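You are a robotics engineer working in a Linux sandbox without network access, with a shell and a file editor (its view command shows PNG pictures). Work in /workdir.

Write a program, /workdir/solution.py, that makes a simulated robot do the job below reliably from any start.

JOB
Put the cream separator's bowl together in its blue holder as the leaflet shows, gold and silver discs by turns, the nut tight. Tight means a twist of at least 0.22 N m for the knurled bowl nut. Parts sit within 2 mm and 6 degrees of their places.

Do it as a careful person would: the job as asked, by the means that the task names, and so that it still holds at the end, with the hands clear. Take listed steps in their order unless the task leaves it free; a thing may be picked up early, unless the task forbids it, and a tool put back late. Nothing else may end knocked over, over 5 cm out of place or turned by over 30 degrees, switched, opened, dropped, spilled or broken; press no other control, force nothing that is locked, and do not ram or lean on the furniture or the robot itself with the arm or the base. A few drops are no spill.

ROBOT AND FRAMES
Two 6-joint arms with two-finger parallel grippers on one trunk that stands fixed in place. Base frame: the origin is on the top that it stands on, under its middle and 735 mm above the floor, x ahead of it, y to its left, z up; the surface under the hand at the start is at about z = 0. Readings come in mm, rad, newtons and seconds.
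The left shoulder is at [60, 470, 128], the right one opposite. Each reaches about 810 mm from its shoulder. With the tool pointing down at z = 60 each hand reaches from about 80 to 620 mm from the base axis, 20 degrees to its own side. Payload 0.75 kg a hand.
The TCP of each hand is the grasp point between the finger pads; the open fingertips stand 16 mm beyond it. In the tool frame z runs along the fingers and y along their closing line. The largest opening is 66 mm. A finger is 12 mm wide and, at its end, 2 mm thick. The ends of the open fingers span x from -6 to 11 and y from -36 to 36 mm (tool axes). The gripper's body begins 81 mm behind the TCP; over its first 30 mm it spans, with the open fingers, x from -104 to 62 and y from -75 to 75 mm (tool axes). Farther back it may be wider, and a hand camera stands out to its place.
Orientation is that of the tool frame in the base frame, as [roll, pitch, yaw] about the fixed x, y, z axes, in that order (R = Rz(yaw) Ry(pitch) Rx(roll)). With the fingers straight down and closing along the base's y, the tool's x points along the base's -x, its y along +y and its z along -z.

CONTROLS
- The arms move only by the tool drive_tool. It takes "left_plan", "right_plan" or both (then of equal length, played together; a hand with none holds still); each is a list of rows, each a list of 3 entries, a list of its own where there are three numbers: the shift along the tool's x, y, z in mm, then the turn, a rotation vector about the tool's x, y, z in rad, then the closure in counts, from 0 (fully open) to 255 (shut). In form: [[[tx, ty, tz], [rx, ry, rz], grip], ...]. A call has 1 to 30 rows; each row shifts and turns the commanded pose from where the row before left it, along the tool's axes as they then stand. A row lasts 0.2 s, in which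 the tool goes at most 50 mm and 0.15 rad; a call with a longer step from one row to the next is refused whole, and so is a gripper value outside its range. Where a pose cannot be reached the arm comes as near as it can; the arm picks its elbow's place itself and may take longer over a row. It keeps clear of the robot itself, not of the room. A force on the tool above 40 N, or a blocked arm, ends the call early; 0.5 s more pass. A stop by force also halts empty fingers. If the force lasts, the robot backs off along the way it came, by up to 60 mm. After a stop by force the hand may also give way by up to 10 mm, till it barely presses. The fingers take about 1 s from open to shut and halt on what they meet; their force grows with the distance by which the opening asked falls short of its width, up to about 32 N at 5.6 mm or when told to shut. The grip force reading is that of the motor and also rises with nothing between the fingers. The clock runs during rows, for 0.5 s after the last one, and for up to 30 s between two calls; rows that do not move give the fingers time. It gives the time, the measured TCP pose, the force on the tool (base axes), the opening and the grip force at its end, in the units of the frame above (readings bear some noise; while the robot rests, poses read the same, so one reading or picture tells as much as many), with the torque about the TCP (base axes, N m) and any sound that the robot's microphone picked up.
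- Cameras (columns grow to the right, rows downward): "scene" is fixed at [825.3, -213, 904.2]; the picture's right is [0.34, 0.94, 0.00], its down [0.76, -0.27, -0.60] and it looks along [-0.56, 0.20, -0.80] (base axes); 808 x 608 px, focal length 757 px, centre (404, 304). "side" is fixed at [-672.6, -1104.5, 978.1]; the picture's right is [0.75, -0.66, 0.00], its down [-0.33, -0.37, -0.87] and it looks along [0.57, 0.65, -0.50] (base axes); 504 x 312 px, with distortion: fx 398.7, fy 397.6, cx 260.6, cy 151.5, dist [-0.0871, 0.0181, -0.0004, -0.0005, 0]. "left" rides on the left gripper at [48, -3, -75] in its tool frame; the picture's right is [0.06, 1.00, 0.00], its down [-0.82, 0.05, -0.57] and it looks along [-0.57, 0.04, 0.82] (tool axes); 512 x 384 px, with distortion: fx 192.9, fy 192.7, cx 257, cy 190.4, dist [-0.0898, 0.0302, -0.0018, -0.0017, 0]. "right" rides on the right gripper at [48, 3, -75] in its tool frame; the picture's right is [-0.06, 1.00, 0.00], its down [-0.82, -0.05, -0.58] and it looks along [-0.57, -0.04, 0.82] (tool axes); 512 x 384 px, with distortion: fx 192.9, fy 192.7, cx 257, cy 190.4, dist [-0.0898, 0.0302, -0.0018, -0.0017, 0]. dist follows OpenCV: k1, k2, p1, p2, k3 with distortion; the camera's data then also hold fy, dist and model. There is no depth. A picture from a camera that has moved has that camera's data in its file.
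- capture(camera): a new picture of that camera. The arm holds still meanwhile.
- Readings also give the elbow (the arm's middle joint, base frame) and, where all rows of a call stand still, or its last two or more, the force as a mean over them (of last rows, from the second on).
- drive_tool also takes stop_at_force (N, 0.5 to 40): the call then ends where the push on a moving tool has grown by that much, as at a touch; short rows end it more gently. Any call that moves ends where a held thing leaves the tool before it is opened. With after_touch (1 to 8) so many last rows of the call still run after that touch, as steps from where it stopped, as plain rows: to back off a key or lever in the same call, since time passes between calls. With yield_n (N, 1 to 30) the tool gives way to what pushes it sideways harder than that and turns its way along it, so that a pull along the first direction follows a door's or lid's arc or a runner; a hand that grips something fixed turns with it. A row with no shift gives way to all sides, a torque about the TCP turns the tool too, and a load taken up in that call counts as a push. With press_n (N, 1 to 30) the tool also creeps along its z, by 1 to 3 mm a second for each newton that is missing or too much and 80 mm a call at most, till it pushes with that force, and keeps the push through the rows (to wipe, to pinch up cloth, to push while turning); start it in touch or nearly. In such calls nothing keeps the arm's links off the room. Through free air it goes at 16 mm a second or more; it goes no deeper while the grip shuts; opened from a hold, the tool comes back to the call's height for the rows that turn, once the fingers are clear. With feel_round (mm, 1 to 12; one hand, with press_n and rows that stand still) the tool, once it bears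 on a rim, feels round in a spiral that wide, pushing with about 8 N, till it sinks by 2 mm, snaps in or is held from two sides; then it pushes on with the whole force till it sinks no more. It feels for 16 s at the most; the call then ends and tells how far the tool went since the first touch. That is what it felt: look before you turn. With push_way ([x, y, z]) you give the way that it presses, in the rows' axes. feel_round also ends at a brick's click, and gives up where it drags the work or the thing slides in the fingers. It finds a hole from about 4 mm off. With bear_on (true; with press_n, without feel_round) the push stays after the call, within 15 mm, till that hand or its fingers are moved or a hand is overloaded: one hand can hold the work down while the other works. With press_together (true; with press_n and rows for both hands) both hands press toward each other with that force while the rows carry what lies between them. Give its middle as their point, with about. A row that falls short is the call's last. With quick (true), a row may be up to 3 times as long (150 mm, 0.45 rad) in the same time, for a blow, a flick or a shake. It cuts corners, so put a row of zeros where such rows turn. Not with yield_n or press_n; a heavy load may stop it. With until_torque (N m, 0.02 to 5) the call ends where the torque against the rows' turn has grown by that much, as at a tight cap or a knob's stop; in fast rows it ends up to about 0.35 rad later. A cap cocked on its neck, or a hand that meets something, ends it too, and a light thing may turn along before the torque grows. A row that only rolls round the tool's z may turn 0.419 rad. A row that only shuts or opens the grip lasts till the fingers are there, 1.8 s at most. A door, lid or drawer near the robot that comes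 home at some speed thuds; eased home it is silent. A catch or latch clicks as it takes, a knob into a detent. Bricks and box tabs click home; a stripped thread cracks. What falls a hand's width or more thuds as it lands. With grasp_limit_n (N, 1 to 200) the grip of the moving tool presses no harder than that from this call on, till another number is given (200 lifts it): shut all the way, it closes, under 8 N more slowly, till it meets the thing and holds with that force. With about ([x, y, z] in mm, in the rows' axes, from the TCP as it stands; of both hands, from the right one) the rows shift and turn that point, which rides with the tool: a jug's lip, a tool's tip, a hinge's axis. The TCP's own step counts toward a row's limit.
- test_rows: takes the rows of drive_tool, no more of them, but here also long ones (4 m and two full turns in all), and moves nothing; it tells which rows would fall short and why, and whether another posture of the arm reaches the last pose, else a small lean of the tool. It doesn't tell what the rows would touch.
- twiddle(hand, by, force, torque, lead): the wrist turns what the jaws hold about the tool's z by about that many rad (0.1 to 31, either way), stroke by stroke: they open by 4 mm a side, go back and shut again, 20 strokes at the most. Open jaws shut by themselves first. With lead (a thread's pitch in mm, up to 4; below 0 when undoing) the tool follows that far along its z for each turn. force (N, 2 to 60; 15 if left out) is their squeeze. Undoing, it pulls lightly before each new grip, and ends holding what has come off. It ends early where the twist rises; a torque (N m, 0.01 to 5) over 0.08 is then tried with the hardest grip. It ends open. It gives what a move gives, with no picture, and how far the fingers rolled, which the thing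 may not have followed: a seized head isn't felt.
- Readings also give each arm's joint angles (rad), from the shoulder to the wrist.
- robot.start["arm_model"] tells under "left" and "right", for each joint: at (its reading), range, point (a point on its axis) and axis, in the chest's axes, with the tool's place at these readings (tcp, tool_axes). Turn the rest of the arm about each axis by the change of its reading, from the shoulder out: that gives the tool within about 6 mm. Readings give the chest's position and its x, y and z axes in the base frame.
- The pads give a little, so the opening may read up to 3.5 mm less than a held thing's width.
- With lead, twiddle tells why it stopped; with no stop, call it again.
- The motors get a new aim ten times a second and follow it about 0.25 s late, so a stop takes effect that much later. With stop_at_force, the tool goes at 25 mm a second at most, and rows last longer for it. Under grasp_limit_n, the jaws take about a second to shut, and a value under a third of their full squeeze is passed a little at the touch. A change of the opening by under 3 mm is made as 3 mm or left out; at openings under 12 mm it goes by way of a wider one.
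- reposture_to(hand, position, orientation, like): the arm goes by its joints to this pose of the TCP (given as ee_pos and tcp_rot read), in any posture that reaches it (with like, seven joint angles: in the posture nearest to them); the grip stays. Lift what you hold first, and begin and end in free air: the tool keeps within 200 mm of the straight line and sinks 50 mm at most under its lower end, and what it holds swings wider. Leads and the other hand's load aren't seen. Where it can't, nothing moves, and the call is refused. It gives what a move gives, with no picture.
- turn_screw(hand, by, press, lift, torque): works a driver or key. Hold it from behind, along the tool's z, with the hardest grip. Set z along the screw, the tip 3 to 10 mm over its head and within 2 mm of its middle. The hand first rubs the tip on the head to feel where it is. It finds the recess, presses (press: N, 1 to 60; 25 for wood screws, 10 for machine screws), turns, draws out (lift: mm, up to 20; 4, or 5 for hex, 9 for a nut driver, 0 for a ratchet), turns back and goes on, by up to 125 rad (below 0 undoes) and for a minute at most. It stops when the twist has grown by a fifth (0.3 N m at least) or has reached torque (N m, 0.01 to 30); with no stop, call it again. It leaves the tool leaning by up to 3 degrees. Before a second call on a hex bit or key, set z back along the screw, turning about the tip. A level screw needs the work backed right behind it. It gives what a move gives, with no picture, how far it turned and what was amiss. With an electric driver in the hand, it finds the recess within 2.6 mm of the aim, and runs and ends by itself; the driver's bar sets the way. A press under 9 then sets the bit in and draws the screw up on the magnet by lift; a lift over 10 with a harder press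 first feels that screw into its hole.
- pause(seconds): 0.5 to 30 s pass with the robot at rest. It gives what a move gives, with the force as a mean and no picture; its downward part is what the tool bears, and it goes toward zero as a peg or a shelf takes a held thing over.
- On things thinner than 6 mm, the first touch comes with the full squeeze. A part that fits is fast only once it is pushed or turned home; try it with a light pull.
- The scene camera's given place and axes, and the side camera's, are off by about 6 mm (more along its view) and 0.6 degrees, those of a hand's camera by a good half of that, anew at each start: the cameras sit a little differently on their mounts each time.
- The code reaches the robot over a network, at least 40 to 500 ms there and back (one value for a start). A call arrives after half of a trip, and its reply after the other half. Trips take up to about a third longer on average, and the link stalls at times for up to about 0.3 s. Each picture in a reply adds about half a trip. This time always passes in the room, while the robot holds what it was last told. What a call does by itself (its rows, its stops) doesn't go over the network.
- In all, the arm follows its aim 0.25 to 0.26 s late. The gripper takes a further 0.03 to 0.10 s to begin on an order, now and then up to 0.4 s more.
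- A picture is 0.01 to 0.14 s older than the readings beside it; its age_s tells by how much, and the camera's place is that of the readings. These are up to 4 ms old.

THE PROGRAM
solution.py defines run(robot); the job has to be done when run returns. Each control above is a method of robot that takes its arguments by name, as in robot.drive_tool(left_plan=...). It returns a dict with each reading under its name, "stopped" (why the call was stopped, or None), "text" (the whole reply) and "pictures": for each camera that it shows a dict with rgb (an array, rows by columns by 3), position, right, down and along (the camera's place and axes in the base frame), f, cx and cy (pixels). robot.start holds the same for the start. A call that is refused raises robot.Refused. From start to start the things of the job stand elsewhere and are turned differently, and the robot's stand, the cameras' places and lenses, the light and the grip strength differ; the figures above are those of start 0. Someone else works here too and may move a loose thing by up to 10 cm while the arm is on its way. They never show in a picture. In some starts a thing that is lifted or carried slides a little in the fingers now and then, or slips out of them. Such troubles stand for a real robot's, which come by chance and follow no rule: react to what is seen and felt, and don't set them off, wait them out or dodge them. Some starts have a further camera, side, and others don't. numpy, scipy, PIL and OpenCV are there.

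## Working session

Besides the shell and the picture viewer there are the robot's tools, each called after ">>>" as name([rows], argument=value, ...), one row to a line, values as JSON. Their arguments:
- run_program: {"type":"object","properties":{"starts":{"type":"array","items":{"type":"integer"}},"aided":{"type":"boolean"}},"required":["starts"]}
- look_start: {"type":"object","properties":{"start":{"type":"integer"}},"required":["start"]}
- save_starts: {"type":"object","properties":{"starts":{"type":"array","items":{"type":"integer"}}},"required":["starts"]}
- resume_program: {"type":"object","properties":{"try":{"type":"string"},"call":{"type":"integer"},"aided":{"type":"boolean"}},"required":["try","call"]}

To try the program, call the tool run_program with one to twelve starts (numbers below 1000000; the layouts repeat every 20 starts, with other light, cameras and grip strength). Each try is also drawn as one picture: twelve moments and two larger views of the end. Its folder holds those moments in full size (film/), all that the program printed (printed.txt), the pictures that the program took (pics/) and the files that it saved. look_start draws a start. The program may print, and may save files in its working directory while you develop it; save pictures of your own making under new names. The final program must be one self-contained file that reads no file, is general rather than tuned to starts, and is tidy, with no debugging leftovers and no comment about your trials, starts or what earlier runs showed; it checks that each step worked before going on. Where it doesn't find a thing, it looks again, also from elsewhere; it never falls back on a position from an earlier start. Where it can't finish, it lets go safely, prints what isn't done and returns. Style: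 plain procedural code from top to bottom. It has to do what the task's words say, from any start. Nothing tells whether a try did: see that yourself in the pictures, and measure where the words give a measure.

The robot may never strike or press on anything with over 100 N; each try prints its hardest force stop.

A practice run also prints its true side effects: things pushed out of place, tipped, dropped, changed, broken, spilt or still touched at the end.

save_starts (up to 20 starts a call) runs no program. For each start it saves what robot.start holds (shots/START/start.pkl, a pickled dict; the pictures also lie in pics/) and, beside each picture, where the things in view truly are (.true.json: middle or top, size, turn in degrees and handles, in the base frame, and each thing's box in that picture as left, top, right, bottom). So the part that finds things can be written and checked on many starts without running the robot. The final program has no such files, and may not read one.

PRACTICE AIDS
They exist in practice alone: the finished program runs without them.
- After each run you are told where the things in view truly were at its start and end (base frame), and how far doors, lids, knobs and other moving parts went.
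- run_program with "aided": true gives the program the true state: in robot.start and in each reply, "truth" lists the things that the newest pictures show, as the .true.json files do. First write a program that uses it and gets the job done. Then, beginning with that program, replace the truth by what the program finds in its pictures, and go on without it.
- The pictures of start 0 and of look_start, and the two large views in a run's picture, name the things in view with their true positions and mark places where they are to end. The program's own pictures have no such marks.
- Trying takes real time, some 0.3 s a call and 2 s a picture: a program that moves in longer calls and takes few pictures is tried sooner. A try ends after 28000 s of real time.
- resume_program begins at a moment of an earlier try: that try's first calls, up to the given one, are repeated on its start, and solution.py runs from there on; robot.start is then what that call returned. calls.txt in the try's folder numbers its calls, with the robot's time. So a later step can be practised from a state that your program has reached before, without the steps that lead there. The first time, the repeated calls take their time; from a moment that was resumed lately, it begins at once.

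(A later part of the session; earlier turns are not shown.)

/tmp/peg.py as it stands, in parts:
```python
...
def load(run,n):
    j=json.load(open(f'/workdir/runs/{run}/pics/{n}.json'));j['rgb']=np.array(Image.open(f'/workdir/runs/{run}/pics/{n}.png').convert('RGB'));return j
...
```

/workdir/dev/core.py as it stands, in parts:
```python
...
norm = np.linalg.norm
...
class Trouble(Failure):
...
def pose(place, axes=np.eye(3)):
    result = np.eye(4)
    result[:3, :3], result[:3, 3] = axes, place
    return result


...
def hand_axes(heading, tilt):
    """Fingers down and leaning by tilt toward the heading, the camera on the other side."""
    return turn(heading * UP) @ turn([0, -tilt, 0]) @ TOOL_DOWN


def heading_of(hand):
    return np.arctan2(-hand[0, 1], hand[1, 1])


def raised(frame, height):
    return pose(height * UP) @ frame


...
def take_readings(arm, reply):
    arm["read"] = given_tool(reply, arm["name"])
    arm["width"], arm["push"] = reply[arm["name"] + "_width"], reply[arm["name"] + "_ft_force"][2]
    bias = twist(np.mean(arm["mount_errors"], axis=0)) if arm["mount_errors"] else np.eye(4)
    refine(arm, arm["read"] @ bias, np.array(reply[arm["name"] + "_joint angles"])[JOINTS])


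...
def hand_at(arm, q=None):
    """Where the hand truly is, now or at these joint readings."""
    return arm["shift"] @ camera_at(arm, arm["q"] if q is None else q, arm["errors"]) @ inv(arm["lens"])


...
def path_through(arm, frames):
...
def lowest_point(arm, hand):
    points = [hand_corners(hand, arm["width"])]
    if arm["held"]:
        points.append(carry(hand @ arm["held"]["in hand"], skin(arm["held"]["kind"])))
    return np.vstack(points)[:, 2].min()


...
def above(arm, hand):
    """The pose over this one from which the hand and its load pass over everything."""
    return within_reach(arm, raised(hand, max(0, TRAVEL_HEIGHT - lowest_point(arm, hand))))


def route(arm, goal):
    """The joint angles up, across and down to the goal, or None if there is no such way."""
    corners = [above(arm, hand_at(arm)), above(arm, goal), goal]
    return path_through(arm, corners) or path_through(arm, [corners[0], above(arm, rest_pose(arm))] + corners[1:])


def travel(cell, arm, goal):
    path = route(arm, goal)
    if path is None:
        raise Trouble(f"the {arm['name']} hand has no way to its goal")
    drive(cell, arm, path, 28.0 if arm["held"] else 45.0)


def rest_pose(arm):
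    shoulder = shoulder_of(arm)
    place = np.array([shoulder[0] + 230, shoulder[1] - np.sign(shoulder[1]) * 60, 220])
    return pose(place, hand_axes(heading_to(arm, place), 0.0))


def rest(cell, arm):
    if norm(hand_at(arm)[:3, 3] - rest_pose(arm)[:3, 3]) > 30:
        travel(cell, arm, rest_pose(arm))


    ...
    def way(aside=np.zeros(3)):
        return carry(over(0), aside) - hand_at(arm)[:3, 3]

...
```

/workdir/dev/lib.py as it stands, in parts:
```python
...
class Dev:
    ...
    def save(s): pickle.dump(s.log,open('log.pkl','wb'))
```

```bash
cd /workdir && cp -r dev/parts dev/parts_055 2>/dev/null; python3 - <<'E'
p='dev/parts/c_motion.py';s=open(p).read()
old=s[s.index('def route(arm, goal):'):s.index('def travel(')]
new='''def route(arm, goal):
    """The joint angles up, across and down to the goal, or None if there is no such way.

    Where the wrist cannot keep the hand's tilt on that way, the hand is turned upright as it rises.
    """
    hand, last = hand_at(arm), [above(arm, goal), goal]
    top, upright = above(arm, hand), above(arm, pose(hand[:3, 3], hand_axes(heading_of(hand), 0.0)))
    firsts = [[top], [top, above(arm, rest_pose(arm))], [raised(hand, 30), upright], [upright]]
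    return next(filter(None, (path_through(arm, first + last) for first in firsts)), None)


'''
open(p,'w').write(s.replace(old,new))
E
sh dev/build.sh; cat > dev/t_bad.py <<'E'
import sys,pickle,glob; sys.path.insert(0,'/workdir/dev')
from core import *
np.set_printoptions(precision=2,suppress=True,linewidth=170)
cell,n=pickle.load(open('runs/051_start189/cell10.pkl','rb'))
arm=dict(cell['arms'][0],held=None,width=65.8,q=np.array([1.585,1.107,0.646,-1.023,1.838,-1.229]))
arms=[arm]+[a for f in sorted(glob.glob('dev/bad_*.pkl')) for a in pickle.load(open(f,'rb'))]
for arm in arms:
    path=route(arm,rest_pose(arm))
    if not path: print('NONE',arm['q']);continue
    h0=hand_at(arm);hs=[hand_at(arm,q) for q in path];low=np.array([lowest_point(arm,h) for h in hs])
    side=np.array([norm((h-h0)[:2,3]) for h in hs])
    print(len(path),'low start %.0f min %.0f'%(lowest_point(arm,h0),low.min()),'aside while under 140: %.0f'%side[low<140].max(),'max joint step %.2f'%np.abs(np.diff([arm['q']]+path,axis=0)).max())
E
python3 dev/t_bad.py; for s in 5 6; do (OMP_NUM_THREADS=1 timeout 500 python3 dev/t_route.py $s 900 > dev/t_route_$s.txt 2>&1 &) ; done; sleep 240; tail -n 20 dev/t_route_[56].txt
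```

```text
86 low start 10 min 17 aside while under 140: 0 max joint step 0.09
44 low start 37 min 44 aside while under 140: 0 max joint step 0.04
59 low start 37 min 44 aside while under 140: 0 max joint step 0.08
NONE [ 0.31 -0.04  2.69 -1.08 -1.02 -2.74]
70 low start 37 min 44 aside while under 140: 0 max joint step 0.06
44 low start 37 min 45 aside while under 140: 0 max joint step 0.04
47 low start 37 min 45 aside while under 140: 0 max joint step 0.07
41 low start 37 min 44 aside while under 140: 0 max joint step 0.04
56 low start 37 min 44 aside while under 140: 0 max joint step 0.06
65 low start 37 min 45 aside while under 140: 0 max joint step 0.07
75 low start 37 min 45 aside while under 140: 0 max joint step 0.06
55 low start 37 min 44 aside while under 140: 0 max joint step 0.06
70 low start 37 min 44 aside while under 140: 0 max joint step 0.13
49 low start 37 min 45 aside while under 140: 0 max joint step 0.03
==> dev/t_route_5.txt <==
up left [-33.9  330.43  60.  ] -1.21 -2.86 [ 1.1  -0.16  2.79  0.77 -0.82  2.72]
up right [  21.1  -250.89   60.  ] -1.24 -2.98 [ 0.18 -0.22  2.84 -0.46 -0.74 -2.88]
up left [ -2.33 346.29  60.  ] -1.23 -2.97 [ 0.87 -0.14  2.78  0.46 -0.77  2.86]
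up right [  58.29 -133.78   60.  ] -1.26 2.77 [ 0.92  0.08  2.47  0.92 -0.83  2.71]
across left [-168.05  149.39   60.  ] -1.28 -2.96 [ 1.46  0.05  2.53  0.45 -0.77  2.85]
up right [-100.48   19.92   60.  ] -1.31 -2.82 [ 0.89  0.11  2.44 -0.7  -0.81 -2.74]
Counter({'n': 900, 'ok': 894, 'up': 5, 'across': 1})

==> dev/t_route_6.txt <==
up right [-143.28  -63.     60.  ] -1.22 2.85 [ 1.46 -0.13  2.74  0.9  -0.79  2.7 ]
up right [-3.88 13.   60.  ] -1.19 2.96 [ 1.05  0.18  2.3   0.58 -0.55  2.79]
up left [-41.44 314.73  60.  ] -1.14 -2.98 [ 1.   -0.18  2.79  0.49 -0.65  2.82]
up right [ -13.06 -118.84   60.  ] -1.23 2.96 [ 0.96 -0.07  2.68  0.52 -0.73  2.92]
across right [-146.6     9.11   60.  ] -1.33 2.91 [ 1.44  0.05  2.55  0.57 -0.85  2.9 ]
up right [  38.84 -280.94   60.  ] -1.2 -2.96 [ 0.07 -0.2   2.8  -0.52 -0.7  -2.84]
Counter({'n': 900, 'ok': 894, 'up': 5, 'across': 1})
```

```bash
cd /workdir && python3 dev/final.py && diff solution.py dev/solution_055.py
```

```text
unused ['run'] twice set()
locate_fingers undefined set() idle {'eye', 'frame'} shadows set()
find_camera undefined set() idle {'eye', 'frame'} shadows set()
1916 lines; long: []
824,831c824,826
<     """The joint angles up, across and down to the goal, or None if there is no such way.
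< 
<     Where the wrist cannot keep the hand's tilt on that way, the hand is turned upright as it rises.
<     """
<     hand, last = hand_at(arm), [above(arm, goal), goal]
<     top, upright = above(arm, hand), above(arm, pose(hand[:3, 3], hand_axes(heading_of(hand), 0.0)))
<     firsts = [[top], [top, above(arm, rest_pose(arm))], [raised(hand, 30), upright], [upright]]
<     return next(filter(None, (path_through(arm, first + last) for first in firsts)), None)
---
>     """The joint angles up, across and down to the goal, or None if there is no such way."""
>     corners = [above(arm, hand_at(arm)), above(arm, goal), goal]
>     return path_through(arm, corners) or path_through(arm, [corners[0], above(arm, rest_pose(arm))] + corners[1:])
```

>>> run_program(starts=[205])

```text
start 205: the program ran to its end; ended at 1893 s after 1000 calls; force stops 0; side effects: none; picture: runs/057_start205/film.png
truly, at the start (base frame, mm): bowl spindle middle [461.0, -156.0, 64.0], turned 102.0 degrees; sealing ring middle [415.0, -360.0, 22.0], turned -90.0 degrees; milk distributor middle [455.0, -437.0, 39.0], turned 125.0 degrees; pipped disc middle [340.0, 170.0, 32.0], turned -90.0 degrees; plain disc middle [250.0, 85.0, 32.0], turned -90.0 degrees; pipped disc middle [250.0, 255.0, 32.0], turned -90.0 degrees; plain disc middle [340.0, 85.0, 32.0], turned -90.0 degrees; pipped disc middle [430.0, 170.0, 32.0], turned -90.0 degrees; plain disc middle [340.0, 255.0, 32.0], turned -90.0 degrees; pipped disc middle [430.0, 85.0, 32.0], turned -90.0 degrees; plain disc middle [250.0, 170.0, 32.0], turned -90.0 degrees; necked top disc middle [430.0, 255.0, 39.0], turned -90.0 degrees; bowl hood middle [293.0, -238.0, 46.0], turned -56.0 degrees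; knurled bowl nut middle [272.0, -420.0, 18.0], turned -143.0 degrees; separator bowl holder middle [335.0, -85.0, 24.0], turned -90.0 degrees; separator parts board middle [345.0, -85.0, 20.0], turned -90.0 degrees
truly, at the end (base frame, mm): bowl spindle middle [335.0, -85.0, 83.0], turned 177.0 degrees; sealing ring middle [335.0, -85.0, 49.0], turned -129.0 degrees; milk distributor middle [334.0, -86.0, 83.0], turned -172.0 degrees; pipped disc middle [334.0, -86.0, 73.0], turned -78.0 degrees; plain disc middle [334.0, -86.0, 77.0], turned -108.0 degrees; pipped disc middle [334.0, -86.0, 91.0], turned -146.0 degrees; plain disc middle [334.0, -86.0, 68.0], turned -107.0 degrees; pipped disc middle [334.0, -86.0, 82.0], turned -137.0 degrees; plain disc middle [334.0, -86.0, 95.0], turned -158.0 degrees; pipped disc middle [334.0, -86.0, 64.0], turned -110.0 degrees; plain disc middle [334.0, -86.0, 86.0], turned -54.0 degrees; necked top disc middle [334.0, -86.0, 107.0], turned -163.0 degrees; bowl hood middle [334.0, -86.0, 89.0], turned -50.0 degrees; knurled bowl nut middle [335.0, -85.0, 135.0], turned 127.0 degrees; separator bowl holder middle [335.0, -85.0, 24.0], turned -90.0 degrees; separator parts board middle [345.0, -85.0, 20.0], turned -90.0 degrees
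Trying again: the gold disc did not go on.
Trying again: the gold disc did not go on.
Trying again: the right hand was stopped.
The bowl is together, and its nut has taken 0.36 N m.
```

View /workdir/runs/057_start205/film.png

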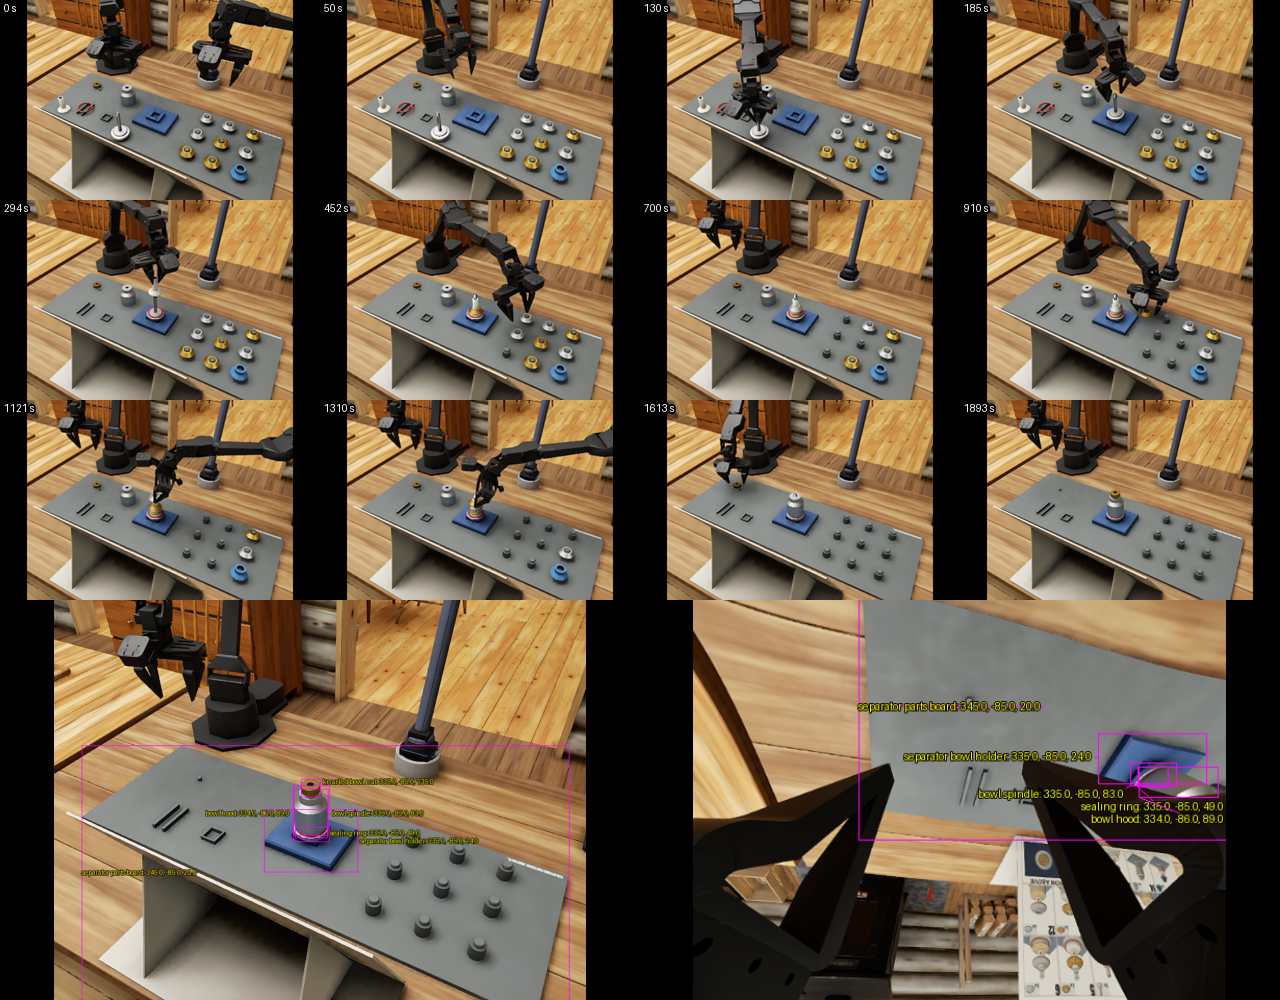

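```bash
cd /workdir; grep -v -E "s (drive_tool|capture)$" runs/057_start205/calls.txt | head -20; ls runs/057_start205/pics | grep png | wc -l; ls runs/057_start205/pics | grep png | tr '\n' ' ' | cut -c1-3500; cat runs/057_start205/pics/$(ls runs/057_start205/pics | grep json | tail -1)
```

```text
476 886.3 s pause
980 1855.9 s pause
160
000_left.png 000_right.png 000_scene.png 000_side.png 002_left.png 004_right.png 008_left.png 011_left.png 013_left.png 016_left.png 018_left.png 021_left.png 024_left.png 026_left.png 029_left.png 033_right.png 035_right.png 038_right.png 040_right.png 043_right.png 045_right.png 048_right.png 050_right.png 053_right.png 056_right.png 058_right.png 078_right.png 081_right.png 083_left.png 087_right.png 089_left.png 094_right.png 096_right.png 1001_right.png 1003_right.png 1015_right.png 101_right.png 1021_right.png 1026_right.png 1030_right.png 1041_right.png 1047_right.png 1064_right.png 114_right.png 116_right.png 118_right.png 128_right.png 130_right.png 132_right.png 148_right.png 160_right.png 163_right.png 165_right.png 174_right.png 176_right.png 178_right.png 180_right.png 211_right.png 215_left.png 217_left.png 225_left.png 227_left.png 229_left.png 236_left.png 258_left.png 261_right.png 264_right.png 279_right.png 294_right.png 296_right.png 298_right.png 306_right.png 325_right.png 329_left.png 331_left.png 339_left.png 341_left.png 344_left.png 352_left.png 376_left.png 379_right.png 381_right.png 389_right.png 391_right.png 393_right.png 402_right.png 422_right.png 426_left.png 428_left.png 436_left.png 438_left.png 440_left.png 449_left.png 459_left.png 461_left.png 471_left.png 481_left.png 483_left.png 496_right.png 498_right.png 512_right.png 529_right.png 531_right.png 550_right.png 571_right.png 591_right.png 593_right.png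 595_right.png 604_right.png 619_right.png 622_left.png 624_left.png 637_left.png 651_left.png 653_left.png 655_left.png 663_left.png 687_left.png 689_left.png 691_left.png 704_left.png 719_left.png 735_left.png 748_left.png 750_left.png 752_left.png 760_left.png 778_left.png 780_left.png 782_left.png 792_left.png 794_left.png 796_left.png 807_left.png 825_left.png 827_left.png 829_left.png 838_left.png 840_left.png 842_left.png 851_left.png 862_left.png 865_right.png 867_right.png 875_right.png 877_right.png 879_right.png 889_right.png 903_right.png 905_right.png 907_right.png 919_right.png 935_right.png 952_right.png 965_right.png 968_right.png 970_right.png 973_right.png 988_right.png 991_right.png 
{"position": [374.1, -62.6, 241.7], "right": [0.3759, -0.9251, 0.0546], "down": [-0.7916, -0.2898, 0.538], "along": [-0.4819, -0.2455, -0.8412], "f": 192.9, "cx": 257.0, "cy": 190.4, "fy": 192.7, "dist": [-0.0898, 0.0302, -0.0018, -0.0017, 0], "model": "radial", "age_s": 0.022}
```

```bash
cd /workdir && python3 - <<'E'
from PIL import Image, ImageDraw
names="426_left 428_left 436_left 440_left 449_left 459_left 461_left 471_left 481_left 483_left 496_right 498_right 512_right 529_right 531_right 550_right 571_right 591_right 593_right 604_right".split()
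out=Image.new("RGB",(384*5,288*4))
for i,n in enumerate(names):
    im=Image.open(f"runs/057_start205/pics/{n}.png").convert("RGB").resize((384,288),Image.LANCZOS)
    ImageDraw.Draw(im).text((4,4),n,fill=(255,0,0));out.paste(im,((i%5)*384,(i//5)*288))
out.save("dev/m205.png")
E
sed -n 415,530p runs/057_start205/calls.txt | awk '{printf "%s:%s%s ", $1,$2,substr($4,1,1)}'
```

```text
415:766.0d 416:768.2d 417:770.3d 418:772.1d 419:774.2d 420:776.0d 421:777.9d 422:779.4d 423:779.7c 424:781.8d 425:783.2d 426:784.7d 427:786.5d 428:788.0d 429:789.5d 430:791.5d 431:793.8d 432:799.6d 433:800.0c 434:806.3d 435:806.7c 436:808.5d 437:810.2d 438:811.9d 439:813.3d 440:814.8d 441:816.2d 442:817.7d 443:820.1d 444:823.0d 445:827.2d 446:831.8d 447:832.1c 448:834.5d 449:834.9c 450:836.9d 451:838.5d 452:840.2d 453:841.7d 454:842.9d 455:844.2d 456:845.4d 457:847.1d 458:849.3d 459:851.6d 460:854.4d 461:856.7d 462:859.7d 463:860.1c 464:862.3d 465:864.0d 466:865.6d 467:867.5d 468:869.1d 469:871.0d 470:872.9d 471:874.5d 472:876.2d 473:877.6d 474:880.0d 475:883.9d 476:886.3p 477:889.1d 478:894.9d 479:895.3c 480:897.7d 481:898.0c 482:900.0d 483:901.6d 484:903.5d 485:905.4d 486:907.0d 487:908.5d 488:909.7d 489:911.0d 490:912.2d 491:913.5d 492:914.8d 493:916.0d 494:918.4d 495:920.7d 496:923.5d 497:926.0d 498:929.2d 499:929.6c 500:931.5d 501:933.2d 502:934.9d 503:936.5d 504:938.4d 505:940.2d 506:941.9d 507:943.5d 508:945.4d 509:947.0d 510:948.5d 511:949.8d 512:951.0d 513:952.3d 514:954.5d 515:956.8d 516:959.6d 517:961.9d 518:965.1d 519:965.5c 520:967.7d 521:969.3d 522:971.0d 523:972.6d 524:974.3d 525:975.9d 526:977.6d 527:979.3d 528:981.1d 529:982.6d 530:983.8d 
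```

View /workdir/dev/m205.png

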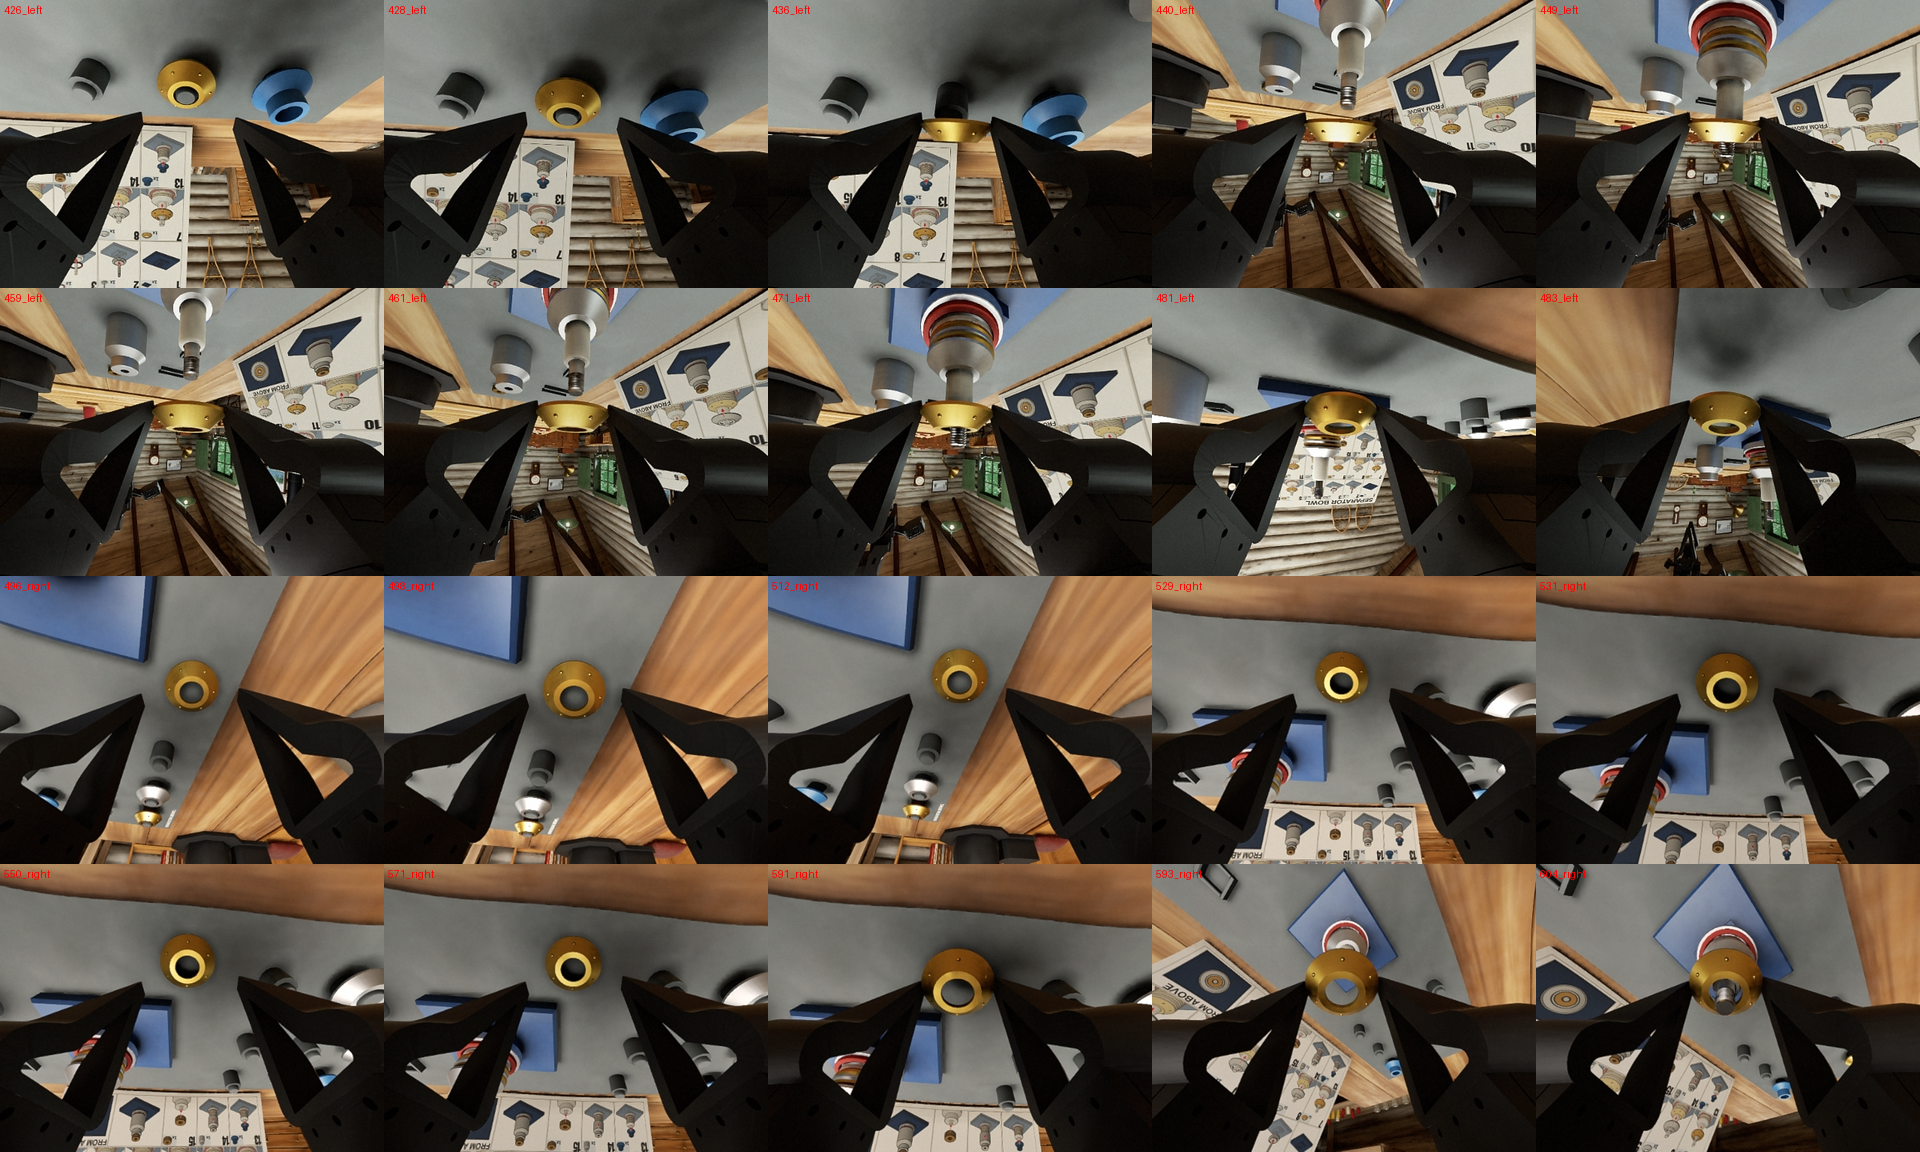

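```bash
cd /workdir && cp solution.py dev/solution_057.py && cat > solution.py <<'E'
import sys,pickle; sys.path.insert(0,'/workdir/dev')
from core import *
def run(robot):
    cell,n=pickle.load(open('/workdir/runs/051_start189/cell10.pkl','rb'));cell['robot']=robot
    arm=cell['arms'][0]
    arm.update(held=None,grip=0,lag=np.zeros(6))
    take_readings(arm,robot.start)
    print('from',arm['read'][:3,3].round(),arm['q'].round(2))
    rest(cell,arm)
    print('to',arm['read'][:3,3].round(),arm['q'].round(2),'miss',(hand_at(arm)-rest_pose(arm))[:3,3].round(1))
E
```

```text
(no output)
```

>>> resume_program(try="055_start205", call=602)

```text
start 205: the program ran to its end; ended at 1140 s after 2 calls; force stops 0; side effects: none; picture: runs/058_start205/film.png
truly, at the start (base frame, mm): bowl spindle middle [461.0, -156.0, 64.0], turned 102.0 degrees; sealing ring middle [415.0, -360.0, 22.0], turned -90.0 degrees; milk distributor middle [455.0, -437.0, 39.0], turned 125.0 degrees; pipped disc middle [340.0, 170.0, 32.0], turned -90.0 degrees; plain disc middle [250.0, 85.0, 32.0], turned -90.0 degrees; pipped disc middle [250.0, 255.0, 32.0], turned -90.0 degrees; plain disc middle [340.0, 85.0, 32.0], turned -90.0 degrees; pipped disc middle [430.0, 170.0, 32.0], turned -90.0 degrees; plain disc middle [340.0, 255.0, 32.0], turned -90.0 degrees; pipped disc middle [430.0, 85.0, 32.0], turned -90.0 degrees; plain disc middle [250.0, 170.0, 32.0], turned -90.0 degrees; necked top disc middle [430.0, 255.0, 39.0], turned -90.0 degrees; bowl hood middle [293.0, -238.0, 46.0], turned -56.0 degrees; knurled bowl nut middle [272.0, -420.0, 18.0], turned -143.0 degrees; separator bowl holder middle [335.0, -85.0, 24.0], turned -90.0 degrees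; separator parts board middle [345.0, -85.0, 20.0], turned -90.0 degrees
truly, at the end (base frame, mm): bowl spindle middle [335.0, -85.0, 83.0], turned 180.0 degrees; sealing ring middle [334.0, -85.0, 50.0], turned -126.0 degrees; milk distributor middle [335.0, -84.0, 83.0], turned -177.0 degrees; pipped disc middle [335.0, -84.0, 73.0], turned -77.0 degrees; plain disc middle [335.0, -85.0, 77.0], turned -107.0 degrees; pipped disc middle [220.0, -48.0, 15.0], turned -172.0 degrees; plain disc middle [335.0, -84.0, 68.0], turned -100.0 degrees; pipped disc middle [335.0, -84.0, 82.0], turned -155.0 degrees; plain disc middle [340.0, 255.0, 32.0], turned -90.0 degrees; pipped disc middle [334.0, -83.0, 64.0], turned -107.0 degrees; plain disc middle [335.0, -83.0, 86.0], turned -50.0 degrees; necked top disc middle [430.0, 255.0, 39.0], turned -90.0 degrees; bowl hood middle [293.0, -238.0, 46.0], turned -56.0 degrees; knurled bowl nut middle [272.0, -420.0, 18.0], turned -143.0 degrees; separator bowl holder middle [335.0, -85.0, 24.0], turned -90.0 degrees; separator parts board middle [345.0, -85.0, 20.0], turned -90.0 degrees
from [217. -52.  65.] [ 1.59  1.1   0.66 -1.02  1.83 -1.22]
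to [291. 419. 221.] [ 0.23 -0.4   1.99 -0.02  1.55 -0.07] miss [1.8 2.1 3.6]
```

```bash
cd /workdir && cp dev/solution_057.py solution.py && wc -l solution.py
```

```text
1915 solution.py
```

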